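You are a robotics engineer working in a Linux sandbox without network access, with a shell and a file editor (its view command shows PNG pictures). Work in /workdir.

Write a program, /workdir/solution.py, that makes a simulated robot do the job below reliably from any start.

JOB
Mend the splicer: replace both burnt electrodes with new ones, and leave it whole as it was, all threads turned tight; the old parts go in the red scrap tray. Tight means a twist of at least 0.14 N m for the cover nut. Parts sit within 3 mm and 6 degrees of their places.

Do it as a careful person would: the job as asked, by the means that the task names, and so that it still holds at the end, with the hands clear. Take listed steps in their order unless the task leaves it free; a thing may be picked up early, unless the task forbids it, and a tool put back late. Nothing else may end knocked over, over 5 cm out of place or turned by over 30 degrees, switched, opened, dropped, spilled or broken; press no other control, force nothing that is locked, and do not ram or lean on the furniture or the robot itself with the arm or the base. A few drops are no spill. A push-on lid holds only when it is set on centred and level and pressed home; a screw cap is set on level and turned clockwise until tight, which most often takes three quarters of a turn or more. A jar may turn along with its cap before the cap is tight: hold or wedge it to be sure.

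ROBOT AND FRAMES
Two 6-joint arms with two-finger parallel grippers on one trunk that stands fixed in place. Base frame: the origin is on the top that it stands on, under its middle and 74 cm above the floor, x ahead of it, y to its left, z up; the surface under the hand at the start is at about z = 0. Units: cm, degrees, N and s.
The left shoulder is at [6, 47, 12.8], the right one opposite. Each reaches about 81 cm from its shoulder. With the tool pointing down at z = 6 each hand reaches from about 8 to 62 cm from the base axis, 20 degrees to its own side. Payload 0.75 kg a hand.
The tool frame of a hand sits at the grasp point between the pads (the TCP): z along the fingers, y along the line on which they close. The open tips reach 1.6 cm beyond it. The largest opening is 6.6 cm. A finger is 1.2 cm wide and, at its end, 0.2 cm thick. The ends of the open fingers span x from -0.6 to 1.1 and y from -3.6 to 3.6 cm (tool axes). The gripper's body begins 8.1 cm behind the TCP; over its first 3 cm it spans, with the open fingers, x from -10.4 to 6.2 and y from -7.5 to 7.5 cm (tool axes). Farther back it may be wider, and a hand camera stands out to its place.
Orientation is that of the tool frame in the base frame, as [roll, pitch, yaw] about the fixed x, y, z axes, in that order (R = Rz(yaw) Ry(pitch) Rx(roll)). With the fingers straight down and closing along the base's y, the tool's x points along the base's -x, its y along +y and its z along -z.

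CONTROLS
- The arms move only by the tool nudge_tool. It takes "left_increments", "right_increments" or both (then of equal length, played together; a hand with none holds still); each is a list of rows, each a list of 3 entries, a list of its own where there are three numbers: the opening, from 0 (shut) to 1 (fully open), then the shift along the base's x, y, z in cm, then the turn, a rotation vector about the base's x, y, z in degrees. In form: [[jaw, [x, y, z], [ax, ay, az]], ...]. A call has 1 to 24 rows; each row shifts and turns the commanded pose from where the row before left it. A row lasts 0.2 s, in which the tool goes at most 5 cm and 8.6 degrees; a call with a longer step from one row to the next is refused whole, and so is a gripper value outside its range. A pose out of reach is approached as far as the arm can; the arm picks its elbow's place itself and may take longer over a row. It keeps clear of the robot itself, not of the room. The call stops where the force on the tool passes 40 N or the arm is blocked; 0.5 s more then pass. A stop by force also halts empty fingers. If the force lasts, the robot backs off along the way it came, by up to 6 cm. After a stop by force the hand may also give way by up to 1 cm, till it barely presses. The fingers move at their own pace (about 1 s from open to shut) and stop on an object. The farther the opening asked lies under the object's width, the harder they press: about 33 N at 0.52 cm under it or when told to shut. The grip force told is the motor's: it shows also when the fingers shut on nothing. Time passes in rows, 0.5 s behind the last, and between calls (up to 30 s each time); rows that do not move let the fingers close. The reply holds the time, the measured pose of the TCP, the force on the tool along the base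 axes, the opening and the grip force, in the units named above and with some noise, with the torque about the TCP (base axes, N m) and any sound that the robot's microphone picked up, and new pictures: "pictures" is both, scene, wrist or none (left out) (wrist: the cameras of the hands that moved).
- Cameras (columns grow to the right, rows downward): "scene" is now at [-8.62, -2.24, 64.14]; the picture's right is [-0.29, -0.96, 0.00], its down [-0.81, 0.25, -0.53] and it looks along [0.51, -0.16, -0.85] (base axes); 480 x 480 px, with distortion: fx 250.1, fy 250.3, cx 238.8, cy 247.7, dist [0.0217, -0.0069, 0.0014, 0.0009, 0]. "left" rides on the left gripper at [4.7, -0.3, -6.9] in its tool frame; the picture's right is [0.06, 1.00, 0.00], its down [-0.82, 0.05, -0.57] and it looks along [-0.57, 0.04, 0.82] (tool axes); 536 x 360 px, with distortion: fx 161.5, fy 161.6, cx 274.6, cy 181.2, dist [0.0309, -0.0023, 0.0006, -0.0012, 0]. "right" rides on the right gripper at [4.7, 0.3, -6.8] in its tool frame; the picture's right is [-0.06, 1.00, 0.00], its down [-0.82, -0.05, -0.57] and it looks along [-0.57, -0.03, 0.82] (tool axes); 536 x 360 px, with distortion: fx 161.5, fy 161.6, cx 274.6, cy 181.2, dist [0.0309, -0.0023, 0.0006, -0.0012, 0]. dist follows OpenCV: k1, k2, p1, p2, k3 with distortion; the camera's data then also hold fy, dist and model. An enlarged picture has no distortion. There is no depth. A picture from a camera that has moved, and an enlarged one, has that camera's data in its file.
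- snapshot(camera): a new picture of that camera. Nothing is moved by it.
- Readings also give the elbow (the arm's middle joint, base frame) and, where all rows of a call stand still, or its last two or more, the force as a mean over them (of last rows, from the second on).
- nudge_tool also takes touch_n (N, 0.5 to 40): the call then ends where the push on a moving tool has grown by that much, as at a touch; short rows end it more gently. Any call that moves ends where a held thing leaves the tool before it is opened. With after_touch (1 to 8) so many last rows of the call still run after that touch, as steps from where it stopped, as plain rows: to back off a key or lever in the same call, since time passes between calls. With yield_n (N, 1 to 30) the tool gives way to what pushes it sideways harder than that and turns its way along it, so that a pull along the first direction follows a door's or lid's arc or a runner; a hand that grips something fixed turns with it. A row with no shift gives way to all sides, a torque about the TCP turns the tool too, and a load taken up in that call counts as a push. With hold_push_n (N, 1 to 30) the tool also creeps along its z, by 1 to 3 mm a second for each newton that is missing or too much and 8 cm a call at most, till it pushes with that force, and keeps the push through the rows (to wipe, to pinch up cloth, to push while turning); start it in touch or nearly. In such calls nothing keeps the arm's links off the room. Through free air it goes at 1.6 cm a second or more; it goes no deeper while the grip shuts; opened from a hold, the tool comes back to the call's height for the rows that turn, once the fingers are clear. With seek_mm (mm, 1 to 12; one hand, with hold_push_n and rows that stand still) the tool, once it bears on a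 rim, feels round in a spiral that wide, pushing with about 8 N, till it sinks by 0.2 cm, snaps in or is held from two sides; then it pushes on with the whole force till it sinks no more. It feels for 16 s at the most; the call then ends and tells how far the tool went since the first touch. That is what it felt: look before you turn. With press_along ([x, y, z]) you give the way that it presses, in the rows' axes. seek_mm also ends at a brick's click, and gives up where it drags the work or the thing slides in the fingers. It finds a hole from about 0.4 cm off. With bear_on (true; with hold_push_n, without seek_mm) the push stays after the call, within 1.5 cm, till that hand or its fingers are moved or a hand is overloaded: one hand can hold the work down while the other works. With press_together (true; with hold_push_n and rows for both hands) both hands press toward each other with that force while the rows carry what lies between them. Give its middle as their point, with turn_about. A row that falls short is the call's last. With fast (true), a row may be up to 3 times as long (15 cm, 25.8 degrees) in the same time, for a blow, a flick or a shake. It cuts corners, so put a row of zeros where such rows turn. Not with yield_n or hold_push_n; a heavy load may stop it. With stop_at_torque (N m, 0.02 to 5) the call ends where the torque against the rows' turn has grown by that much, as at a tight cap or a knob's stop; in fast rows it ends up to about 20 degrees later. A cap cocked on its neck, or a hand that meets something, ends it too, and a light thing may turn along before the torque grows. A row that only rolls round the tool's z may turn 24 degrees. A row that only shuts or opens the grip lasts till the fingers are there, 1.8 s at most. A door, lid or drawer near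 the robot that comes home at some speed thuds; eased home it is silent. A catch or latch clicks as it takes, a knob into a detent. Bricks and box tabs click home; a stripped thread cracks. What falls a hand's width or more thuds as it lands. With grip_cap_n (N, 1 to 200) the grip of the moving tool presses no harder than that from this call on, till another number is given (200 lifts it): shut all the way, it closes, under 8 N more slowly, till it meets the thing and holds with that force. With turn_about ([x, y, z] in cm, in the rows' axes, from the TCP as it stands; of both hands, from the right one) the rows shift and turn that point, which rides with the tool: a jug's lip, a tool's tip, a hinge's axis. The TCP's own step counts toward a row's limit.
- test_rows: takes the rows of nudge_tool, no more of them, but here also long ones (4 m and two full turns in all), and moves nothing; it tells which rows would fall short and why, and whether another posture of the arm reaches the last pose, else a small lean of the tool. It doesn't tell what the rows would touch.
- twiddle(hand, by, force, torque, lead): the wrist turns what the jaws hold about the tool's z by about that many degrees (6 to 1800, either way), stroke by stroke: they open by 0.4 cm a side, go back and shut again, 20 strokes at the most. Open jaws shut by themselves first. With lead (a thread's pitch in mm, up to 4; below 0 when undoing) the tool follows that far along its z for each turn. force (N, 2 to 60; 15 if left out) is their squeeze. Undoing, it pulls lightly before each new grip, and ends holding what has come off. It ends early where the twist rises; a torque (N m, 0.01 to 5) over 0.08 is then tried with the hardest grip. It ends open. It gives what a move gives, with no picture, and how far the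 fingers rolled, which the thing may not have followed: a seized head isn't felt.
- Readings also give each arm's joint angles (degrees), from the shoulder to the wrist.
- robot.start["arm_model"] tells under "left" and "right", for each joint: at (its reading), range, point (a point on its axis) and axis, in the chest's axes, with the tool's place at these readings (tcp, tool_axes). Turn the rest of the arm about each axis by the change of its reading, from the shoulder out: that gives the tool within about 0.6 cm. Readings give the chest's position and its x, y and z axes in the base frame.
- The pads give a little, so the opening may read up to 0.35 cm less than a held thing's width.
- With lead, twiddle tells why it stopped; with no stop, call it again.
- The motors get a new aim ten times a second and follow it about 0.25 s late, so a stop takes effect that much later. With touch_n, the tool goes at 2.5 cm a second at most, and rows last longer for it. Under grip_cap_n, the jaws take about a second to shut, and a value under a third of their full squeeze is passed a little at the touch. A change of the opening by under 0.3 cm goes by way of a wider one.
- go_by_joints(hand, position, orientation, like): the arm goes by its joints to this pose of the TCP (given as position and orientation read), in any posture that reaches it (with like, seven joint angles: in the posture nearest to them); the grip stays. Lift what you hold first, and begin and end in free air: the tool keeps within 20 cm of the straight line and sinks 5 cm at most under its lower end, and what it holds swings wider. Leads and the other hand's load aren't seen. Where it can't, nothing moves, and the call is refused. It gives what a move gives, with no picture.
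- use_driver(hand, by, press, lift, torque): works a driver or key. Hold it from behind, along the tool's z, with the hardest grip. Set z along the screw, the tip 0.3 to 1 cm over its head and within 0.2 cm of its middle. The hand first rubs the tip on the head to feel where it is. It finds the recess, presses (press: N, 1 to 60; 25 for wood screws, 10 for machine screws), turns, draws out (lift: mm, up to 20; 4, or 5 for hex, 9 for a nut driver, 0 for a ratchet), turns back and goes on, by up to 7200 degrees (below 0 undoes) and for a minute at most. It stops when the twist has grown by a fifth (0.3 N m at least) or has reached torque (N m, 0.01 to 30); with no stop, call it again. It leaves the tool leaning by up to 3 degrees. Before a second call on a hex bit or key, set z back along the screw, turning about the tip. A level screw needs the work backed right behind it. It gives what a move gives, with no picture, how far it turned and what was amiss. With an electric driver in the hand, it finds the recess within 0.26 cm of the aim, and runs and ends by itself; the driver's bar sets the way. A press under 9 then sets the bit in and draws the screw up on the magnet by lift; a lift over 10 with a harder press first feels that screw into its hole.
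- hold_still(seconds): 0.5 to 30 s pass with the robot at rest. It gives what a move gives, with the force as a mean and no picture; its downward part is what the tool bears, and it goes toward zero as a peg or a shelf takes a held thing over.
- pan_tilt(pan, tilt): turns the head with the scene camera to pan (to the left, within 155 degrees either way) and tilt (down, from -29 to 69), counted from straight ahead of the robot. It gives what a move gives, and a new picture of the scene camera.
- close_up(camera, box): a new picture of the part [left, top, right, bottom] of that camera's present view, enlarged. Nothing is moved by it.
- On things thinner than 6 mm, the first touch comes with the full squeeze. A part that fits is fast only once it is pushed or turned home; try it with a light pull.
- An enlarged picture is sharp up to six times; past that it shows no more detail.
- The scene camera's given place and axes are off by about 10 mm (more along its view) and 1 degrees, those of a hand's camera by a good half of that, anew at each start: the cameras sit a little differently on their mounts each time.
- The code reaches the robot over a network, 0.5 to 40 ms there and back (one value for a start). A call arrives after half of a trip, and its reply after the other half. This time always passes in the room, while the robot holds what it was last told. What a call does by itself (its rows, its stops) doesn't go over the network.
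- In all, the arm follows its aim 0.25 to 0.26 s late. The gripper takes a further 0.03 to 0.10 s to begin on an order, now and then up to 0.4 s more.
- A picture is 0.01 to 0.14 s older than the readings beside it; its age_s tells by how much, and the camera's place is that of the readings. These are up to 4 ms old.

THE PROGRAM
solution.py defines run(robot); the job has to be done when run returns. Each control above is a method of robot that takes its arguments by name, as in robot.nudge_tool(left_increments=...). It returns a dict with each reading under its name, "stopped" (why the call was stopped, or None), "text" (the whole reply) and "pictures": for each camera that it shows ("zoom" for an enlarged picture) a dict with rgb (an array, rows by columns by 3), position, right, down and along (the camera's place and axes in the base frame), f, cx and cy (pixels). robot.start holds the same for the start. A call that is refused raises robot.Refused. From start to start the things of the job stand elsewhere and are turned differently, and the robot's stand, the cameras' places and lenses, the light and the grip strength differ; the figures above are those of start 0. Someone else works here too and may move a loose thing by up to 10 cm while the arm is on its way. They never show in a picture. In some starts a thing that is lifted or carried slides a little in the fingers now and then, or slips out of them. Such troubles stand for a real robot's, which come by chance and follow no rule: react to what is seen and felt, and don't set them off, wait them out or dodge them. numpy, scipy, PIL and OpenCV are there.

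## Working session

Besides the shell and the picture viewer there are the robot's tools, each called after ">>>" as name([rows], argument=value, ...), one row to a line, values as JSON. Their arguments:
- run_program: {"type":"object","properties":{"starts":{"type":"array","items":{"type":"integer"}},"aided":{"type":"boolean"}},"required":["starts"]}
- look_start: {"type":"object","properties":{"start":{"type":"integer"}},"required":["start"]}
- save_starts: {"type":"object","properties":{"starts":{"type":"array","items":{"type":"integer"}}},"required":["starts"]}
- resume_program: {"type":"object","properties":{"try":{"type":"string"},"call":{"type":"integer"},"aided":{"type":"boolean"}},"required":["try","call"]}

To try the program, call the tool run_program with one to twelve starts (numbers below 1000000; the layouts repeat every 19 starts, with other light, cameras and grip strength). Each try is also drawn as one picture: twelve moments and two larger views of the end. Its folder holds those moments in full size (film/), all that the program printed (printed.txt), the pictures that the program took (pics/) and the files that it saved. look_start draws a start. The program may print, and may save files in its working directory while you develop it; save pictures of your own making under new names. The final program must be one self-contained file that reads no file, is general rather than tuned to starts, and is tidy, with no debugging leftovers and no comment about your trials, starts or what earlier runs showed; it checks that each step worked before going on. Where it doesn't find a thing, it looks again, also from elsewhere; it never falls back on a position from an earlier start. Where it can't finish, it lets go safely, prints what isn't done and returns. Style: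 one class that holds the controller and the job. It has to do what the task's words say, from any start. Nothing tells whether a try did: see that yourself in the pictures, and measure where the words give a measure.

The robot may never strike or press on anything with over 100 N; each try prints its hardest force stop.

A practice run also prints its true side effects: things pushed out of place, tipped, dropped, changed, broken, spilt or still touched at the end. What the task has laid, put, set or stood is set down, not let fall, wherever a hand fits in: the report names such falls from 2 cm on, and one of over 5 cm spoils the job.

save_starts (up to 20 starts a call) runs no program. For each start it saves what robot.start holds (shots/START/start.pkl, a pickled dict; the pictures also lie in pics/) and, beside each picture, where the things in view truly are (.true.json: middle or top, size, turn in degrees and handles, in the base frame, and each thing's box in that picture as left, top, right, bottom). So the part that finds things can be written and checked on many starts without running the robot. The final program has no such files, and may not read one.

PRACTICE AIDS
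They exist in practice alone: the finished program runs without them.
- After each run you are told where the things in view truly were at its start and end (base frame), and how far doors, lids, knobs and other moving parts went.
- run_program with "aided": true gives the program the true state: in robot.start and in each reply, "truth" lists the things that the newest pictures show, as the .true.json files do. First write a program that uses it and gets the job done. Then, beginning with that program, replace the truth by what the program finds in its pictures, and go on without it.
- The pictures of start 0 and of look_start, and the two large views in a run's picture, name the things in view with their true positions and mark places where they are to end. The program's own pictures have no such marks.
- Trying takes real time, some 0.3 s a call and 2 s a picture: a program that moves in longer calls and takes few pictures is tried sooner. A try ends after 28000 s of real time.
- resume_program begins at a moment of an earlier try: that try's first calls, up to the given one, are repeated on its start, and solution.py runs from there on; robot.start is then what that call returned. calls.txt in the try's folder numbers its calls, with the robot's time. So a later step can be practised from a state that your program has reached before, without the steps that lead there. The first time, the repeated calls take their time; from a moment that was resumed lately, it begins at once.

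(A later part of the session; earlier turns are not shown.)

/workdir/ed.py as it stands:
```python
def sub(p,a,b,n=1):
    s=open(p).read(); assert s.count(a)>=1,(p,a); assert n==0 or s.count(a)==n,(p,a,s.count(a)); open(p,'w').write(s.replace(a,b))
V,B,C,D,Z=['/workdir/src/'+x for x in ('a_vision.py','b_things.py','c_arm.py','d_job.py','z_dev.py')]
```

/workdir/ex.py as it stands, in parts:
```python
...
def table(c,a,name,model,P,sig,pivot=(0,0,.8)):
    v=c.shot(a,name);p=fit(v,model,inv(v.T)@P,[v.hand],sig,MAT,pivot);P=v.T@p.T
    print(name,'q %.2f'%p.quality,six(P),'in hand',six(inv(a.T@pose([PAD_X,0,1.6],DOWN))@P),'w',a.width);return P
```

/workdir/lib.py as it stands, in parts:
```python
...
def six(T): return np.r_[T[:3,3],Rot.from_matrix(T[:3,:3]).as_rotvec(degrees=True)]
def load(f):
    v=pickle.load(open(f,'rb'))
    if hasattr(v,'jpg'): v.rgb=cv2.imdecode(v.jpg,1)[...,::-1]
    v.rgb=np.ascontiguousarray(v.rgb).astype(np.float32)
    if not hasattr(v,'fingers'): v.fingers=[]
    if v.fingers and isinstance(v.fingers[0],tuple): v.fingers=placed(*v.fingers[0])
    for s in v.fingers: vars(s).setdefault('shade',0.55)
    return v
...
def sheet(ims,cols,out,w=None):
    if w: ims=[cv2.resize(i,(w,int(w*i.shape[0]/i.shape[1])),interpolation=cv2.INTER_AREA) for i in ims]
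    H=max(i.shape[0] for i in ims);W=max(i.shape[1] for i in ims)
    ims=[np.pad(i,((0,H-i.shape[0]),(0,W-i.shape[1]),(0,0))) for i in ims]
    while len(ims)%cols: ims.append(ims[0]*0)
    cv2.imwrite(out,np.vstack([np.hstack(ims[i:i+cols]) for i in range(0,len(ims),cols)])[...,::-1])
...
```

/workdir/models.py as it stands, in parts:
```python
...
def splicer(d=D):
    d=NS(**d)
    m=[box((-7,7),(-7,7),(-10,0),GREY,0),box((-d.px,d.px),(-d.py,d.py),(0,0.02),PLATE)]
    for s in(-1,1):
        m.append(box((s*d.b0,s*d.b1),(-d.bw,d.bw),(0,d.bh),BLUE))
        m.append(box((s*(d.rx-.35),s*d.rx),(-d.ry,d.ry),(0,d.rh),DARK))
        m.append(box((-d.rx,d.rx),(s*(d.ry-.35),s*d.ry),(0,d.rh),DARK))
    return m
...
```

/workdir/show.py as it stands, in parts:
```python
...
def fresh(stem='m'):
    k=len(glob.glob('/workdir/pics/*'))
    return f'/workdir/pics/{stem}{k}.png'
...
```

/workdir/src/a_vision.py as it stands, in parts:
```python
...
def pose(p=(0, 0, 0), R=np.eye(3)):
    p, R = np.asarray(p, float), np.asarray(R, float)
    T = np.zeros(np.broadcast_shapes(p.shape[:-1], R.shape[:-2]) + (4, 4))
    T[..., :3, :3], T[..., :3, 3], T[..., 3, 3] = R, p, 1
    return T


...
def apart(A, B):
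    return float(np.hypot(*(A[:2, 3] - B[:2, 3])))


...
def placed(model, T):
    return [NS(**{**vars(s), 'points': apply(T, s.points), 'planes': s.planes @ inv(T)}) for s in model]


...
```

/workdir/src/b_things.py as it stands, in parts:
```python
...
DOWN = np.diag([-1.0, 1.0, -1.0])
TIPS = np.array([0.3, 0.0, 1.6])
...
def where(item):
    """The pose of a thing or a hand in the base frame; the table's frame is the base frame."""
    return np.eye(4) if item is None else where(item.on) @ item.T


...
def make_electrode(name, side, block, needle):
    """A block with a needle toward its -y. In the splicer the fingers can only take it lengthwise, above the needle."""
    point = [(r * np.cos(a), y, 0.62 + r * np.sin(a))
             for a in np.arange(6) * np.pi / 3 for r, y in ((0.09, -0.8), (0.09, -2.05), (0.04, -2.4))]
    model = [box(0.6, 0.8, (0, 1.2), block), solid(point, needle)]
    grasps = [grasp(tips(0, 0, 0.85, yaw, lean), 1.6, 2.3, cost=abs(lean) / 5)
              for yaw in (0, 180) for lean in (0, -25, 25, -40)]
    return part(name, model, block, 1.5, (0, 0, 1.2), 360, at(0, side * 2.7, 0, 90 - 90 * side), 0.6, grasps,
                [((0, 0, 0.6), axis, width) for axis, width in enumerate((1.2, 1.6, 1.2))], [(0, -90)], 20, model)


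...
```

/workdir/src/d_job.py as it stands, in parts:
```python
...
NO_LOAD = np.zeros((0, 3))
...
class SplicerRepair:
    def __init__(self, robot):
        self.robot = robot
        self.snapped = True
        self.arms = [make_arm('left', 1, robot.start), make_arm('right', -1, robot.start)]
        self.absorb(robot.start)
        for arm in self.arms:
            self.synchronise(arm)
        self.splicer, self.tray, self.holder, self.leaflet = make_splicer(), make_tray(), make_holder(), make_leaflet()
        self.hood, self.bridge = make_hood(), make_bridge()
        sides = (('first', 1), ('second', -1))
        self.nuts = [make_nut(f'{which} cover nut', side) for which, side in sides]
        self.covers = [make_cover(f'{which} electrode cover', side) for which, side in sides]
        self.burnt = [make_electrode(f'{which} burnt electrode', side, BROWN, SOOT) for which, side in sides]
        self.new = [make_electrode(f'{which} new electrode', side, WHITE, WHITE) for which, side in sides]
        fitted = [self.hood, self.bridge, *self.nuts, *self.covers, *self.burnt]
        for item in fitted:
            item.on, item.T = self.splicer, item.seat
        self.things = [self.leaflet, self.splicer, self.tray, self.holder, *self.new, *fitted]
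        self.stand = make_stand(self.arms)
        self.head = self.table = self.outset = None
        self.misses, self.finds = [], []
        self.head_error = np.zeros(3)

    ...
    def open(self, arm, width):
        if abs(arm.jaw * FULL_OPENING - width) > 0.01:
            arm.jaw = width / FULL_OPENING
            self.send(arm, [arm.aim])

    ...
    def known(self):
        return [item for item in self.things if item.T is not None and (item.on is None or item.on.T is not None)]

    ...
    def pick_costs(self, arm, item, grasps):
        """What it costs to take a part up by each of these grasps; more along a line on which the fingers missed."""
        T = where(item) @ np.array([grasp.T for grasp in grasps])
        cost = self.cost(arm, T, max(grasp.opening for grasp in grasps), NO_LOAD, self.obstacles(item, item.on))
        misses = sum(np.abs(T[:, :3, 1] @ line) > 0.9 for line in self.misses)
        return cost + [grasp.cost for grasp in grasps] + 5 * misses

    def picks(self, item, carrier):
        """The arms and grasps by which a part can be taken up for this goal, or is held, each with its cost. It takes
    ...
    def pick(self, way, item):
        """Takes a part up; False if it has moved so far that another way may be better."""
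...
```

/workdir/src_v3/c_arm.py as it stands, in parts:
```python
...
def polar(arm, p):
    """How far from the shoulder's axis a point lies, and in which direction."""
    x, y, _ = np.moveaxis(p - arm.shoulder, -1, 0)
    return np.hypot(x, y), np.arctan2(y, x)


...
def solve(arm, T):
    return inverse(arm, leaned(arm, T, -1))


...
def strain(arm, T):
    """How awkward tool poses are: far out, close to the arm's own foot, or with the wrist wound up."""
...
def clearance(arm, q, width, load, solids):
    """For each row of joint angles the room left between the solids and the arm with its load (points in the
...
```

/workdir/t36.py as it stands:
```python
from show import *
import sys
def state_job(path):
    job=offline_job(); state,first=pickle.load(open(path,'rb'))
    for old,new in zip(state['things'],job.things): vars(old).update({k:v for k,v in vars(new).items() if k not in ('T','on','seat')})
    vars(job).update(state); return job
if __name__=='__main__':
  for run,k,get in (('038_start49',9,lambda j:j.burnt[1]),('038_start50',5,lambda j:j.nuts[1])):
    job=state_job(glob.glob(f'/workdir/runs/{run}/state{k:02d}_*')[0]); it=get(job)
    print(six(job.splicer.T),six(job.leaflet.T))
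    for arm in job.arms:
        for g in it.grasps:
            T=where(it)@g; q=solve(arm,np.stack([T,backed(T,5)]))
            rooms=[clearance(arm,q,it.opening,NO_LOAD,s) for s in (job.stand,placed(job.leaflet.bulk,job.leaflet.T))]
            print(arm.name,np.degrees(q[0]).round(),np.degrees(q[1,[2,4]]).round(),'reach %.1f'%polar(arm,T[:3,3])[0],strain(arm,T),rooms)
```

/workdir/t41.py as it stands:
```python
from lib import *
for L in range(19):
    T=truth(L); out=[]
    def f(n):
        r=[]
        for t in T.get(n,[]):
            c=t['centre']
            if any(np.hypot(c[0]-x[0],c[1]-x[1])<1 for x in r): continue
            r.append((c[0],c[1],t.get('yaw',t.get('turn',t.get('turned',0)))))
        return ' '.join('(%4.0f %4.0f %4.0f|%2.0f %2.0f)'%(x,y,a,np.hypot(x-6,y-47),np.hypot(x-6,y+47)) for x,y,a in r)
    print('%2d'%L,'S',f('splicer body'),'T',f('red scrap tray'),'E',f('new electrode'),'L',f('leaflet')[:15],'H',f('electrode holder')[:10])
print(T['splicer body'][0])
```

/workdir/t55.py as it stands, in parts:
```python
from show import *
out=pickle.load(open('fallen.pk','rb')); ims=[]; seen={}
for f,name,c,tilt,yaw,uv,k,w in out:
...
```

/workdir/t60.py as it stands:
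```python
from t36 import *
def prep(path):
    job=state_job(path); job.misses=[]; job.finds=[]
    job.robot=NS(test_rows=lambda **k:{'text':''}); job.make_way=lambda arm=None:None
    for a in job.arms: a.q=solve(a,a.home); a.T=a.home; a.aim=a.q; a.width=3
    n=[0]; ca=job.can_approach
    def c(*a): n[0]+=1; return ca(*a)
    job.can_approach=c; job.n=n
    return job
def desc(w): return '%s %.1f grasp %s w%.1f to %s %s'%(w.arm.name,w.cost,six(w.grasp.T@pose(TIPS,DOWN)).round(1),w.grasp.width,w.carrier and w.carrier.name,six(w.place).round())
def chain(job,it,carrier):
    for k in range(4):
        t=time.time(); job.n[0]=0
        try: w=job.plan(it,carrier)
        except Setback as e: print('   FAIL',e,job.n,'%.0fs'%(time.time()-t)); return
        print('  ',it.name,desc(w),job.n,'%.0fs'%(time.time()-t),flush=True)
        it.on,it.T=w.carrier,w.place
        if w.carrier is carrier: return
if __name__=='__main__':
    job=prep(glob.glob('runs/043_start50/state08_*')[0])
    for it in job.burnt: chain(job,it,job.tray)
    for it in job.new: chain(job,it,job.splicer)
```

```bash
cd /workdir && cat > t61.py <<'EOF'
from t60 import *
seen=set()
for run in sorted(glob.glob('runs/04[0-3]_start*')+glob.glob('runs/03[0-9]_start*'),reverse=True):
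    L=int(run.split('start')[1])%19; f=glob.glob(run+'/state08_*')
    if L in seen or not f or L%2!=int(sys.argv[1]): continue
    try: job=prep(f[0]); job.table.places
    except Exception as e: continue
    seen.add(L); print('LAYOUT',L,run)
    for it in job.burnt: chain(job,it,job.tray)
    for it in job.new: chain(job,it,job.splicer)
EOF
export OMP_NUM_THREADS=1 OPENBLAS_NUM_THREADS=1; (python3 t61.py 0 > o0.txt 2>&1 &  python3 t61.py 1 > o1.txt 2>&1; wait); cat o0.txt o1.txt | sed 's/ electrode//; s/  */ /g' | awk '/LAYOUT/||/None/||/FAIL/||/Error/||$4>9'
```

```text
LAYOUT 10 runs/043_start67
LAYOUT 6 runs/043_start63
 second burnt right 14.7 grasp [ 0. 0. 0.8 0. -25. 0. ] w1.6 to scrap tray [ 3. -1. 0. -0. -0. -150.] [3] 2s
 FAIL there is no way to take the second new to its place [9] 2s
LAYOUT 2 runs/043_start59
 first new right 33.0 grasp [ 0. 0. 0.9 36.4 21. -115.6] w1.2 to None [ 33. -31. 0. 0. 0. 180.] [13] 2s
LAYOUT 0 runs/043_start57
 first new right 10.8 grasp [ 0. 0. 0.8 0. 0. 180. ] w1.6 to splicer [0. 3. 0. 0. 0. 0.] [12] 4s
 second new right 13.9 grasp [ 0. 0. 0.8 0. -25. 0. ] w1.6 to splicer [ 0. -3. 0. 0. 0. 180.] [12] 3s
LAYOUT 12 runs/043_start50
 first burnt right 48.9 grasp [ 0. 0. 0.8 0. -25. 0. ] w1.6 to None [ 3. 14. 0. 0. 0. 90.] [13] 3s
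 second burnt right 51.9 grasp [ 0. 0. 0.8 39. -0. 175.7] w1.6 to None [ 3. 14. 0. -0. -0. -90.] [13] 3s
 first new left 64.3 grasp [ 0. -0. 0.3 -0. 0. 90. ] w1.2 to None [ 3. 14. 0. 0. 0. 90.] [11] 5s
 first new right 37.4 grasp [ 0. 0. 0.8 0. -25. 0. ] w1.6 to splicer [0. 3. 0. 0. 0. 0.] [8] 4s
 second new left 57.6 grasp [ 0. -0. 0.3 -0. 0. 90. ] w1.2 to None [ 3. 14. 0. -0. -0. -90.] [10] 2s
 second new right 40.1 grasp [ 0. 0. 0.8 39. -0. 175.7] w1.6 to splicer [ 0. -3. 0. 0. 0. 180.] [7] 2s
LAYOUT 18 runs/042_start56
 first new right 12.7 grasp [ 0. 0. 0.8 0. 0. 180. ] w1.6 to splicer [0. 3. 0. 0. 0. 0.] [12] 9s
 second new right 27.5 grasp [ -0. 0. 0.6 18.7 18.7 -88.6] w1.2 to None [ 57. -43. 0. 0. 0. 0.] [13] 2s
LAYOUT 16 runs/042_start54
 first burnt right 16.1 grasp [0. 0. 0.8 0. 0. 0. ] w1.6 to None [27. 2. 0. 0. 0. 90.] [15] 3s
 second burnt right 16.6 grasp [ 0. 0. 0.8 0. 0. 180. ] w1.6 to None [ 27. 2. 0. -0. -0. -90.] [15] 2s
 second burnt left 9.9 grasp [ 0. -0. 0.6 0. 0. 150. ] w1.6 to scrap tray [3. 0. 0. 0. 0. 0.] [2] 2s
 first new right 17.7 grasp [ 0. 0. 0.8 0. 0. 180. ] w1.6 to splicer [0. 3. 0. 0. 0. 0.] [12] 4s
 second new right 18.9 grasp [ -0. 0. 0.6 11. 8.5 -104.6] w1.2 to None [-18. -40. 0. -0. -0. -90.] [8] 3s
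LAYOUT 8 runs/042_start46
 first new right 24.2 grasp [ 0. 0. 0.9 21.9 16.8 -103.3] w1.2 to None [ 18. -13. 0. 0. 0. 90.] [12] 3s
 first new right 9.6 grasp [ 0. 0. 0.8 0. 0. 180. ] w1.6 to splicer [0. 3. 0. 0. 0. 0.] [2] 0s
 second new right 16.0 grasp [ 0. 0. 0.8 0. -25. 0. ] w1.6 to splicer [ 0. -3. 0. 0. 0. 180.] [10] 4s
LAYOUT 4 runs/042_start42
 first burnt right 9.6 grasp [0. 0. 0.8 0. 0. 0. ] w1.6 to scrap tray [-3. 1. 0. 0. 0. 30.] [2] 1s
 first new right 10.0 grasp [0. 0. 0.8 0. 0. 0. ] w1.6 to splicer [0. 3. 0. 0. 0. 0.] [2] 0s
 second new right 9.8 grasp [ 0. 0. 0.8 0. 0. 180. ] w1.6 to splicer [ 0. -3. 0. 0. 0. 180.] [2] 0s
LAYOUT 14 runs/041_start52
LAYOUT 7 runs/043_start64
 first new right 11.1 grasp [ 0. 0. 0.8 -39. 0. 175.7] w1.6 to splicer [0. 3. 0. 0. 0. 0.] [10] 3s
LAYOUT 5 runs/043_start62
 first new right 12.9 grasp [ 0. 0. 0.8 0. 0. 180. ] w1.6 to splicer [0. 3. 0. 0. 0. 0.] [14] 4s
 second new right 11.5 grasp [ 0. 0. 0.8 -39. 0. 175.7] w1.6 to splicer [ 0. -3. 0. 0. 0. 180.] [17] 4s
LAYOUT 3 runs/043_start60
 second burnt left 10.1 grasp [ 0. 0. 0.8 0. 0. 180. ] w1.6 to scrap tray [ -3. -1. 0. 0. 0. 180.] [16] 3s
 second new left 14.3 grasp [ 0. 0. 0.8 0. -25. 0. ] w1.6 to splicer [ 0. -3. 0. 0. 0. 180.] [13] 4s
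LAYOUT 1 runs/043_start58
 FAIL there is no way to take the first new to its place [10] 2s
 second new right 15.1 grasp [ -0. 0. 0.6 18.8 18.8 -88.6] w1.2 to None [ 42. -49. 0. 0. 0. 0.] [11] 5s
LAYOUT 13 runs/043_start51
 first burnt right 15.6 grasp [ 0. 0. 0.8 0. 25. 0. ] w1.6 to scrap tray [ -3. 0. 0. 0. 0. -30.] [16] 4s
 first new left 15.2 grasp [0. 0. 0.8 0. 0. 0. ] w1.6 to splicer [0. 3. 0. 0. 0. 0.] [10] 5s
LAYOUT 9 runs/043_start47
LAYOUT 17 runs/042_start55
LAYOUT 15 runs/042_start53
LAYOUT 11 runs/042_start49
 second new right 17.0 grasp [ 0. 0. 0.8 0. -40. 0. ] w1.6 to splicer [ 0. -3. 0. 0. 0. 180.] [11] 3s
```

```bash
cd /workdir && python3 - <<'EOF'
from ed import *
sub(B,"cost=abs(lean) / 5)","cost=(lean / 11) ** 2)")
EOF
cat > t62.py <<'EOF'
from t60 import *
for run,k in (('043_start63',1),('043_start58',0),('043_start59',0),('042_start56',1),('042_start54',1),('042_start46',0)):
    job=prep(glob.glob(f'runs/{run}/state08_*')[0]); it=job.new[k]
    print(run,it.on and it.on.name,six(where(it)),'other',six(where(job.new[1-k])),'leaf',six(job.leaflet.T),'spl',six(job.splicer.T), [round(float(polar(a,where(it)[:3,3])[0]),1) for a in job.arms])
    for arm in job.arms: print('   usual',job.pick_costs(arm,it,it.grasps))
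    for c,a,g in job.picks(it,None)[::-1][:4]: print('   ',a.name,round(c,1),round(g.cost,1),six(g.T@pose(TIPS,DOWN)).round(1),g.width,g.opening)
EOF
python3 t62.py; for r in 043_start63 043_start58 043_start59 042_start56 042_start54 042_start46; do echo $r; grep "plan.*new el" runs/$r/log.txt | cut -c1-200 | head -4; done
```

```text
043_start63 None [  9.34 -20.63  -0.    -0.12   0.11 157.48] other [ -4.44 -27.91   0.05  -0.13  -0.1   38.21] leaf [ 43.5   0.5   0.   -0.   -0.  -90. ] spl [  15.83   -4.35    9.74    0.05    0.55 -101.55] [67.7, 26.6]
   usual [inf inf inf inf inf inf inf inf]
   usual [inf inf inf inf inf inf inf inf]
043_start58 None [  7.55 -19.86   0.04  -0.1   -0.03  81.22] other [  3.14 -10.77   0.08  -0.01  -0.08 -40.37] leaf [ 46.   -5.5   0.   -0.   -0.  -94.5] spl [ 19.9   -8.17  10.08  -0.14  -0.15 -98.89] [66.9, 27.2]
   usual [inf inf inf inf inf inf inf inf]
   usual [inf inf inf inf inf inf inf inf]
043_start59 None [   8.66  -36.41    0.1     0.28    0.02 -141.52] other [   9.31  -22.9     0.8     0.19   -0.18 -153.59] leaf [ 47.   -5.    0.    0.    0.  -82.5] spl [ 16.09  -3.78  10.37   0.42  -0.78 -87.98] [83.4, 10.9]
   usual [inf inf inf inf inf inf inf inf]
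   usual [inf inf inf inf inf inf inf inf]
    right 21.4 9.5 [   0.     0.     0.9   36.4   21.  -115.6] 1.2 3.7
042_start56 None [   3.59  -34.33    0.03   -0.17   -0.17 -179.72] other [   7.4     6.81    0.04   -0.05    0.13 -117.03] leaf [ 50.   -8.5   0.    0.    0.  -82.5] spl [ 16.06  -7.91   9.94  -0.    -0.   -68.57] [81.4, 12.9]
   usual [inf inf inf inf inf inf inf inf]
   usual [ inf  inf  inf  inf  inf  inf  inf 25.4]
    right 9.5 7.6 [ -0.    0.    0.9  22.8  29.7 -72.5] 1.2 3.2
    right 14.6 10.1 [ -0.    0.    0.9  21.9 -38.   57.2] 1.2 3.7
    right 8.4 5.9 [ -0.    0.    0.6  18.7  18.7 -88.6] 1.2 2.7
    right 11.1 4.9 [ -0.   -0.    0.6   9.3   9.3 -89.6] 1.2 2.7
042_start54 None [ 16.08   2.05   0.02   0.     0.04 -99.47] other [   4.15    7.92    0.02   -0.07   -0.05 -154.18] leaf [-24.    6.5   0.    0.    0.   91.5] spl [ 20.23 -14.62  10.04   0.     0.    60.9 ] [46.1, 50.1]
   usual [  inf  7.61   inf 15.71   inf   inf  6.67   inf]
   usual [inf inf inf inf inf inf inf inf]
    left 11.3 5.7 [  -0.     0.     0.6    0.     0.  -120. ] 1.2 3.7
    left 12.2 9.5 [ -0.   -0.    0.9 -36.4  21.  115.6] 1.2 3.7
    left 10.0 7.7 [ -0.    0.    0.6  -6.3 -23.5 -29.6] 1.6 4.1
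    right 13.2 5.7 [  -0.     0.     0.6    0.     0.  -120. ] 1.2 3.7
042_start46 None [   7.83  -32.76    0.01    0.06   -0.11 -128.89] other [  7.22 -10.41   0.01  -0.02  -0.14  -4.22] leaf [ 43.  -16.    0.    0.    0.  -85.5] spl [ 16.32   4.74  10.21  -0.     0.   -78.65] [79.8, 14.4]
   usual [inf inf inf inf inf inf inf inf]
   usual [ inf 8.45  inf  inf  inf  inf 7.85  inf]
    right 12.0 4.8 [  0.   -0.    0.6   7.8 -10.2  74.7] 1.2 3.2
    right 12.8 11.1 [  -0.    -0.     0.9   45.4   12.2 -143.9] 1.6 4.1
    right 10.2 4.8 [   0.     0.     0.6   10.9    8.3 -104.6] 1.2 3.2
    right 10.6 7.5 [  -0.     0.     0.9   15.7    4.2 -149.3] 1.6 4.1
043_start63
1602 2038 4930   - plan first new electrode splicer = way(right cost 0.9 grasp [  0.    0.    0.8   0.    0.  180. ] to splicer [0. 3. 0. 0. 0. 0.]) 
1639 2091 5014   SETBACK in plan second new electrode splicer : there is no way to take the second new electrode to its place
1670 2094 5121   - plan second new electrode splicer = way(right cost 29.1 grasp [  -0.    -0.     0.9  -59.3   -7.8 -154.9] to None [ 48. -46.   0.  -0.  -0. -90.]) 
1720 2157 5254   SETBACK in plan second new electrode splicer : there is no way to take the second new electrode to its place
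043_start58
1705 2294 5314   SETBACK in plan first new electrode splicer : there is no way to take the first new electrode to its place
1741 2296 5464   SETBACK in plan first new electrode splicer : there is no way to take the first new electrode to its place
1778 2354 5625   SETBACK in plan first new electrode splicer : there is no way to take the first new electrode to its place
1813 2417 5765   SETBACK in plan first new electrode splicer : there is no way to take the first new electrode to its place
043_start59
 623  819 1335   - plan first new electrode splicer = way(right cost 24.5 grasp [  -0.     0.     0.9   31.5    8.3 -147.1] to None [ 33. -34.   0.  -0.  -0. -90.]) 
 674  856 1496   - plan first new electrode splicer = way(right cost 23.7 grasp [  -0.    -0.     0.9   31.5    8.3 -147.1] to None [ 33. -34.   0.  -0.  -0. -90.]) 
 726  921 1688   - plan first new electrode splicer = way(right cost 23.8 grasp [  -0.     0.     0.9   31.5    8.3 -147.1] to None [ 33. -34.   0.  -0.  -0. -90.]) 
 777  984 1843   - plan first new electrode splicer = way(right cost 23.7 grasp [  -0.     0.     0.9   31.5    8.3 -147.1] to None [ 33. -34.   0.  -0.  -0. -90.]) 
042_start56
 405  545  730   - plan first new electrode splicer = way(right cost 12.8 grasp [  0.    0.    0.8   0.    0.  180. ] to splicer [0. 3. 0. 0. 0. 0.]) 
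 441  595  792   - plan second new electrode splicer = way(right cost 27.2 grasp [ -0.   -0.    0.6  15.6  20.4 -73.9] to None [ 57. -43.   0.   0.   0.   0.]) 
 467  636  835   - plan second new electrode splicer = way(right cost 5.3 grasp [0.  0.  0.8 0.  0.  0. ] to splicer [  0.  -3.   0.   0.   0. 180.]) 
042_start54
 486  689  936   - plan first new electrode splicer = way(right cost 17.7 grasp [  0.    0.    0.8   0.    0.  180. ] to splicer [0. 3. 0. 0. 0. 0.]) 
 536  719 1083   - plan first new electrode splicer = way(right cost 17.5 grasp [  0.    0.    0.8   0.    0.  180. ] to splicer [0. 3. 0. 0. 0. 0.]) 
 574  816 1141   - plan second new electrode splicer = way(right cost 18.8 grasp [  -0.     0.     0.6   11.     8.4 -104.6] to None [-21. -52.   0.   0.   0.   0.]) 
 604  866 1191   - plan second new electrode splicer = way(right cost 0.0 grasp [  0.    0.    0.8   0.    0.  180. ] to splicer [  0.  -3.   0.   0.   0. 180.]) 
042_start46
 429  588  846   - plan first new electrode splicer = way(right cost 24.3 grasp [  0.    0.    0.8   0.  -25.    0. ] to None [ 21. -13.   0.   0.   0. 180.]) 
 460  629  899   - plan first new electrode splicer = way(right cost 10.3 grasp [0.  0.  0.8 0.  0.  0. ] to splicer [0. 3. 0. 0. 0. 0.]) 
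 497  677  959   - plan second new electrode splicer = way(right cost 16.5 grasp [  0.   -0.    0.6  11.   -8.4 104.6] to None [ 24. -13.   0.   0.   0.   0.]) 
 524  717  999   - plan second new electrode splicer = way(right cost 6.1 grasp [0.  0.  0.8 0.  0.  0. ] to splicer [  0.  -3.   0.   0.   0. 180.]) 
```

```bash
cd /workdir && cat > t63.py <<'EOF'
from t60 import *
for run,k in (('043_start63',1),('043_start58',0)):
    job=prep(glob.glob(f'runs/{run}/state08_*')[0]); it=job.new[k]; R=job.arms[1]
    for t in job.known(): print('  ',t.name,t.on and t.on.name,six(where(t)).round(1), '%.1f'%apart(where(t),where(it)))
    T=where(it)@np.array([g.T for g in it.grasps]); print(strain(R,T))
    for t in job.known():
        if t is not it:
            r=clearance(R,solve(R,T),2.3,NO_LOAD,placed(t.bulk,where(t)))
            if r.min()<0: print(t.name,r)
    print('stand',clearance(R,solve(R,T),2.3,NO_LOAD,job.stand))
EOF
python3 t63.py; python3 t41.py | cut -c1-200
```

```text
   leaflet None [ 43.5   0.5   0.   -0.   -0.  -90. ] 40.2
   splicer None [  15.8   -4.3    9.7    0.     0.5 -101.5] 17.5
   scrap tray None [ 18.3 -26.   -0.3  -0.3   0.4 -90.7] 10.4
   electrode holder None [  4.7 -22.3  -0.5   0.5   0.8 -90.6] 4.9
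   first new electrode None [ -4.4 -27.9   0.   -0.1  -0.1  38.2] 15.6
   second new electrode None [  9.3 -20.6  -0.   -0.1   0.1 157.5] 0.0
   wind hood None [ 14.7 -21.3   0.4  -0.1   0.1 165.2] 5.4
   mirror bridge None [ 31.7 -30.5  -0.3   0.5   0.3   1.1] 24.5
   first cover nut None [  36.9  -33.1    0.     0.4   -0.2 -179.7] 30.3
   second cover nut None [  33.8  -41.6    0.     0.3   -0.3 -178.1] 32.2
   first electrode cover None [ 43.4 -36.2  -0.3   0.6   0.3 -88.5] 37.5
   second electrode cover None [ 39.  -49.    0.2  -0.6   0.4 -90.8] 41.1
   first burnt electrode splicer [  18.5   -4.9    9.7    0.     0.5 -101.5] 18.2
   second burnt electrode splicer [13.2 -3.8  9.8  0.5 -0.  78.5] 17.3
[0.05 0.38 0.   0.69 0.16 0.56 0.01 0.78]
wind hood [-1.25 -2.   -0.7  -2.3  -1.59 -0.7  -2.16 -0.63]
stand [7.46 6.56 6.02 6.59 8.76 6.4  6.75 4.53]
   leaflet None [ 46.   -5.5   0.   -0.   -0.  -94.5] 41.0
   splicer None [ 19.9  -8.2  10.1  -0.1  -0.2 -98.9] 17.0
   scrap tray None [ 19.  -27.8   0.1   0.1   0.1 -76.1] 13.9
   electrode holder None [  6.2 -29.    0.1  -0.4   0.2 -90.4] 9.2
   first new electrode None [  7.5 -19.9   0.   -0.1  -0.   81.2] 0.0
   second new electrode None [  3.1 -10.8   0.1  -0.   -0.1 -40.4] 10.1
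   wind hood None [ 10.9 -26.2   0.1  -0.2  -0.2  85.2] 7.2
   first cover nut None [ -4.2 -18.4  -0.    0.    0.  -87.6] 11.9
   second cover nut None [ 32.9 -33.7  -0.    0.1   0.1   5.1] 28.9
   first electrode cover None [ 45.5 -40.6   0.   -0.    0.6 178.8] 43.2
   second electrode cover None [ 33.2 -46.   -0.1   0.1  -0.3 -90.5] 36.6
   first burnt electrode splicer [ 22.6  -8.6  10.1  -0.1  -0.2 -98.9] 18.8
   second burnt electrode splicer [17.2 -7.8 10.1 -0.1  0.1 81.1] 15.5
[0.   0.   0.    inf  inf  inf 1.08  inf]
splicer [ 0.02  1.83 -2.22  3.69  0.02 -1.8   3.15 -4.07]
wind hood [-0.6  -1.61  0.1  -2.27 -0.88  0.1  -1.83  0.17]
stand [7.48 6.84 3.1  4.83 8.63 5.39 3.37 3.51]
 0 S (  19    2  -89|47 51) T (  20  -27  -90|75 24) E (  12  -16 -150|63 32) (  25   -9  -50|59 42) L (  40  -13  -91 H (   6  -24
 1 S (  19   -8  -99|56 41) T (  18  -27  -76|75 24) E (   8  -20  -98|67 28) (   2  -11  139|58 36) L (  44   -5  -94 H (   6  -28
 2 S (  16   -3  -88|51 45) T (  20  -27  -90|75 24) E (   8  -22   24|69 25) (   7  -35   37|82 12) L (  45   -6  -84 H (   6  -23
 3 S (  15   -5   83|53 43) T (   6   22   90|25 69) E (  27   27   71|29 77) (   7    8  104|39 55) L  H (  11    9
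 4 S (  16    5  -75|43 53) T (  16  -18   62|66 30) E (  -2  -34  149|82 15) (  -7  -26   25|74 25) L (  40    0  -94 H (   1  -24
 5 S (  17    3  -34|45 51) T (  20  -19    3|67 31) E (   9  -35  145|82 12) (  -2  -36  145|83 14) L (  41  -14  -90 H (   6  -24
 6 S (  17   -5 -101|53 43) T (  20  -27  -90|75 24) E (  -2  -30 -141|77 19) (  12  -21  -16|69 26) L  H (   6  -24
 7 S (  19   -9 -107|57 40) T (  20  -32  -90|80 20) E (  -0  -36   75|83 13) (   1  -24  175|71 24) L (  47  -12  -94 H (   6  -28
 8 S (  16    5  -81|44 53) T (  20  -27  -90|75 24) E (   8  -11  175|58 36) (   8  -32   51|79 15) L (  42  -16  -86 H (   6  -24
 9 S (  18   -4  -58|53 44) T (  19  -22  167|70 28) E (   4  -31  -97|78 16) (  -2  -23  115|70 26) L (  47  -11  -83 H (   6  -24
10 S (  23    8   90|42 58) T (  10   27   90|20 74) E (  32   25  -78|34 77) (   6    8  162|39 55) L  H (  24   24
11 S (  14   -6  -97|53 42) T (  14  -22  -90|70 26) E (   6  -26  141|73 21) (  -4  -10  -63|58 38) L  H 
12 S (  41  -13  101|70 49) T (  36   22   90|39 75) E (  40   11   -1|50 67) (  48   10   50|56 71) L (  17  -14   86 H (  49   18
13 S (  21    6  -81|44 55) T (  19  -13 -160|62 36) E (   9   -8   -4|55 39) (  26  -26  -52|75 29) L (  49  -13  -87 H (   6  -24
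14 S (  18   -4 -106|52 45) T (  20  -27  -90|75 24) E (  11  -31 -115|78 17) (   3  -14   47|61 33) L (  44   -4 -108 H (   6  -24
15 S (  21   -2  144|52 47) T (  10   27   90|20 74) E (  30   34 -155|28 84) (  32   25   -6|34 76) L  H (  24   24
16 S (  19  -13   60|62 36) T  E (   2    9   27|38 56) (  14    3   81|45 51) L  H (  19   18
17 S (  17   -3  106|51 46) T (   7   16 -115|31 63) E (  17   30   63|20 78) (  12   27  163|21 75) L  H (  19   18
18 S (  16   -7  -65|55 41) T (  20  -27  -90|75 24) E (   3  -33    0|80 14) (   7    7   63|40 54) L (  49   -9  -82 H (   6  -24
{'name': 'splicer body', 'centre': [15.8, -7.4, 6.3], 'size': [14.8, 15.0, 12.6], 'yaw': -65.0, 'tilt': 0, 'foot_top_z': [0.0, 12.6]}
```

```bash
cd /workdir && for r in 043_start63 043_start58; do echo $r; grep -n "hood" runs/$r/log.txt | grep -E "find = |< find|plan|VERD|DROP|GUID" | cut -c1-170 | head -30;  grep -A3 "> find None wind hood" runs/$r/log.txt | grep "< find" | cut -c1-120 | head -20; done
```

```text
043_start63
94:  57   60  186   - plan wind hood None = way(right cost 3.1 grasp [  0.    0.    4.7   0.    0.  180. ] to None [ 36. -34.   0.   0.   0. 180.]) 
115:  76   96  212     DROP wind hood from [ 22.42 -19.54  15.48]
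164: 207  278  757    VERDICT wind hood WRONG err 19.4 [14.93 -6.21 13.27] tilt 26 true ([15.4, -23.6, 4.6], 20, 154.0)
166: 213  287  766   - plan wind hood None = way(right cost 2.5 grasp [  0.    0.    4.7   0.    0.  180. ] to None [ 36. -34.   0.   0.   0. 180.]) 
235: 347  455 1190    VERDICT wind hood WRONG err 20.7 [16.23 -4.84 13.32] tilt 12 true ([15.4, -23.6, 4.6], 20, 154.0)
237: 354  465 1198   - plan wind hood None = way(right cost 2.8 grasp [  0.    0.    4.7   0.    0.  180. ] to None [ 36. -34.   0.   0.   0. 180.]) 
323: 507  660 1697    VERDICT wind hood NONE err 2.8 [ 14.67 -21.33   3.18] tilt 0 true ([15.4, -23.6, 4.6], 20, 154.0)
325: 517  675 1711   - plan wind hood None = way(right cost 3.6 grasp [  0.    0.    4.7   0.    0.  180. ] to None [ 36. -34.   0.   0.   0. 180.]) 
396: 650  839 2267    VERDICT wind hood WRONG err 19.9 [15.01 -5.62 13.12] tilt 25 true ([15.4, -23.6, 4.6], 20, 154.0)
398: 657  850 2282   - plan wind hood None = way(right cost 2.8 grasp [  0.    0.    4.7   0.    0.  180. ] to None [ 36. -34.   0.   0.   0. 180.]) 
486: 808 1058 2901    VERDICT wind hood NONE err 2.8 [ 14.65 -21.34   3.21] tilt 0 true ([15.4, -23.6, 4.6], 20, 154.0)
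488: 818 1073 2921   - plan wind hood None = way(right cost 3.0 grasp [  0.    0.    4.7   0.    0.  180. ] to None [ 36. -34.   0.   0.   0. 180.]) 
 139  111  582     < find = False on None [  22.43  -19.5     0.     -0.     -0.   -128.67]
 259  306  910     < find = False on None [ 14.64 -21.33   0.32  -0.07   0.15 165.07]
 396  486 1347     < find = False on None [ 14.67 -21.35   0.3   -0.02   0.37 165.15]
 558  695 1871     < find = False on None [ 14.34 -21.28   0.34  -0.11   0.25 163.81]
 700  873 2491     < find = False on None [ 14.65 -21.35   0.33  -0.11   0.18 165.18]
 884 1142 3101     < find = False on None [ 14.65 -21.33   0.36  -0.05   0.11 165.16]
1145 1480 3752     < find = False on None [ 14.65 -21.33   0.36  -0.05   0.11 165.16]
1147 1480 3765     < find = True on None [ 31.87 -30.56  -0.44   0.39   0.25   1.07]
1243 1590 4010     < find = False on None [ 14.65 -21.33   0.36  -0.05   0.11 165.16]
1245 1590 4020     < find = True on None [ 31.76 -30.49  -0.29   0.52   0.29   1.07]
1350 1725 4284     < find = False on None [ 14.65 -21.33   0.36  -0.05   0.11 165.16]
1352 1725 4293     < find = True on None [ 31.75 -30.48  -0.27   0.51   0.29   1.06]
1391 1767 4409     < find = False on None [ 14.65 -21.33   0.36  -0.05   0.11 165.16]
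1393 1767 4418     < find = True on None [ 31.75 -30.48  -0.26   0.51   0.28   1.07]
1464 1852 4581     < find = False on None [ 14.65 -21.33   0.36  -0.05   0.11 165.16]
1466 1852 4590     < find = True on None [ 31.75 -30.48  -0.27   0.52   0.28   1.07]
1654 2094 5061     < find = False on None [ 14.65 -21.33   0.36  -0.05   0.11 165.16]
1656 2094 5070     < find = True on None [ 31.76 -30.49  -0.29   0.48   0.3    1.03]
1703 2157 5198     < find = False on None [ 14.65 -21.33   0.36  -0.05   0.11 165.16]
1705 2157 5204     < find = True on None [ 31.76 -30.48  -0.28   0.51   0.33   1.05]
043_start58
58:  58   72  222   - plan wind hood None = way(right cost 2.8 grasp [  0.    0.    4.7   0.    0.  180. ] to None [ 33. -43.   0.   0.   0. 180.]) 
79:  76   99  249     DROP wind hood from [ 17.74 -14.45  17.75]
157: 241  314  735    VERDICT wind hood NONE err 14.4 [ 17.72 -14.54   2.88] tilt 0 true ([9.2, -26.1, 3.5], 169, 81.0)
159: 250  330  751   - plan wind hood None = way(right cost 3.5 grasp [  0.    0.    4.7   0.    0.  180. ] to None [ 33. -43.   0.   0.   0. 180.]) 
202: 321  424  974    VERDICT wind hood WRONG err 18.3 [ 13.21 -10.43  12.  ] tilt 7 true ([9.2, -26.1, 3.5], 169, 81.0)
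204: 327  432  982   - plan wind hood None = way(right cost 3.2 grasp [0.  0.  4.7 0.  0.  0. ] to None [ 33. -43.   0.   0.   0.   0.]) 
292: 487  647 1470    VERDICT wind hood NONE err 1.4 [ 10.54 -26.05   3.2 ] tilt 0 true ([9.2, -26.1, 3.5], 169, 81.0)
294: 494  657 1486   - plan wind hood None = way(right cost 3.6 grasp [0.  0.  4.7 0.  0.  0. ] to None [ 33. -43.   0.   0.   0.   0.]) 
382: 657  881 2078    VERDICT wind hood NONE err 1.5 [ 10.39 -26.94   3.03] tilt 0 true ([9.2, -26.1, 3.5], 169, 81.0)
384: 664  892 2092   - plan wind hood None = way(right cost 3.8 grasp [0.  0.  4.7 0.  0.  0. ] to None [ 33. -43.   0.   0.   0.   0.]) 
 115  117  377     < find = False on None [ 17.72 -14.54   0.    -0.    -0.   -97.53]
 292  349  885     < find = False on None [ 10.59 -26.23   0.23   0.09  -0.16 -93.19]
 371  453 1124     < find = False on None [ 10.54 -26.05   0.33   0.02  -0.1   87.11]
 534  678 1661     < find = False on None [ 10.39 -26.94   0.15   0.03  -0.06  76.58]
 728  960 2288     < find = False on None [ 10.89 -26.21   0.08  -0.17  -0.16  85.18]
 782 1028 2464     < find = False on None [ 10.89 -26.21   0.08  -0.17  -0.16  85.18]
 814 1063 2563     < find = False on None [ 10.89 -26.21   0.08  -0.17  -0.16  85.18]
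 846 1099 2668     < find = False on None [ 10.89 -26.21   0.08  -0.17  -0.16  85.18]
 878 1134 2772     < find = False on None [ 10.89 -26.21   0.08  -0.17  -0.16  85.18]
 910 1167 2869     < find = False on None [ 10.89 -26.21   0.08  -0.17  -0.16  85.18]
 942 1202 2978     < find = False on None [ 10.89 -26.21   0.08  -0.17  -0.16  85.18]
1067 1364 3267     < find = False on None [ 10.89 -26.21   0.08  -0.17  -0.16  85.18]
1241 1604 3766     < find = False on None [ 10.89 -26.21   0.08  -0.17  -0.16  85.18]
1243 1604 3777     < find = True on None [ -4.24 -18.35   0.04  -0.06   0.01 -90.87]
1285 1669 3994     < find = False on None [ 10.89 -26.21   0.08  -0.17  -0.16  85.18]
1287 1669 4002     < find = True on None [ -4.24 -18.35   0.01  -0.01   0.04 -90.17]
1382 1800 4273     < find = False on None [ 10.89 -26.21   0.08  -0.17  -0.16  85.18]
1384 1800 4280     < find = True on None [ -4.24 -18.35   0.01  -0.02   0.03 -89.5 ]
1479 1942 4566     < find = False on None [ 10.89 -26.21   0.08  -0.17  -0.16  85.18]
1481 1942 4577     < find = True on None [ -4.23 -18.35  -0.    -0.01   0.03 -87.79]
```

```bash
cd /workdir && cat > t64.py <<'EOF'
from show import *
out=pickle.load(open('fallen.pk','rb')); cases=[]
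for f,name,c,tilt,yaw,uv,k,w in out:
    if 'nut' in name and k>=16 and 40<tilt<140: cases.append((f,np.array(c),tilt,yaw,uv,k))
print(len(cases))
seen={}; pick=[]
for x in cases:
    key=(x[0].split('/')[1],tuple(np.round(x[1])))
    seen[key]=seen.get(key,0)+1
    if seen[key]<=4: pick.append(x)
pickle.dump(pick,open('sidenuts.pk','wb')); ims=[]
for f,c,tilt,yaw,uv,k in pick:
    print(f,c,tilt,yaw,round(k)); v=load(f); h=2.6*k; n=280
    M=np.array([[n/(2*h),0,n/2-uv[0]*n/(2*h)],[0,n/(2*h),n/2-uv[1]*n/(2*h)]])
    im=cv2.warpAffine(v.rgb.astype(np.uint8),M,(n,n),flags=cv2.INTER_CUBIC)
    cv2.putText(im,'%s %s t%d %s'%(f.split('/')[1][-2:],f.split('/')[-1][:-4],tilt,v.arm and v.arm[0]),(3,14),0,.45,(255,255,0),1); ims.append(im)
o=fresh(); sheet(ims,5,o); print(o)
EOF
python3 t64.py
```

```text
32
runs/043_start50/v/434.pkl [ 41.7 -21.5   1.1] 90 -2.0 23
runs/043_start50/v/435.pkl [ 41.7 -21.5   1.1] 90 -2.0 30
runs/043_start57/v/237.pkl [18.7 10.9  1.1] 90 179.0 21
runs/043_start57/v/331.pkl [18.7 10.9  1.1] 90 179.0 21
runs/043_start57/v/332.pkl [18.7 10.9  1.1] 90 179.0 26
runs/043_start62/v/477.pkl [17.3 23.1  1.1] 90 -168.0 24
runs/043_start62/v/478.pkl [18.  23.6  1.1] 68 -166.0 31
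runs/043_start62/v/528.pkl [18.  23.6  1. ] 66 -165.0 25
runs/043_start62/v/529.pkl [18.  23.6  1. ] 66 -165.0 30
runs/043_start62/v/530.pkl [27.4 20.1  5.8] 76 -107.0 34
runs/043_start62/v/531.pkl [29.5 19.9  5.3] 99 -120.0 34
runs/043_start62/v/533.pkl [26.3 20.6  1.1] 70 -102.0 30
runs/043_start62/v/534.pkl [26.3 20.6  1.1] 70 -102.0 24
runs/043_start62/v/536.pkl [26.3 20.6  1.1] 70 -102.0 30
runs/043_start62/v/537.pkl [26.3 20.6  1.1] 70 -102.0 30
/workdir/pics/m33.png
```

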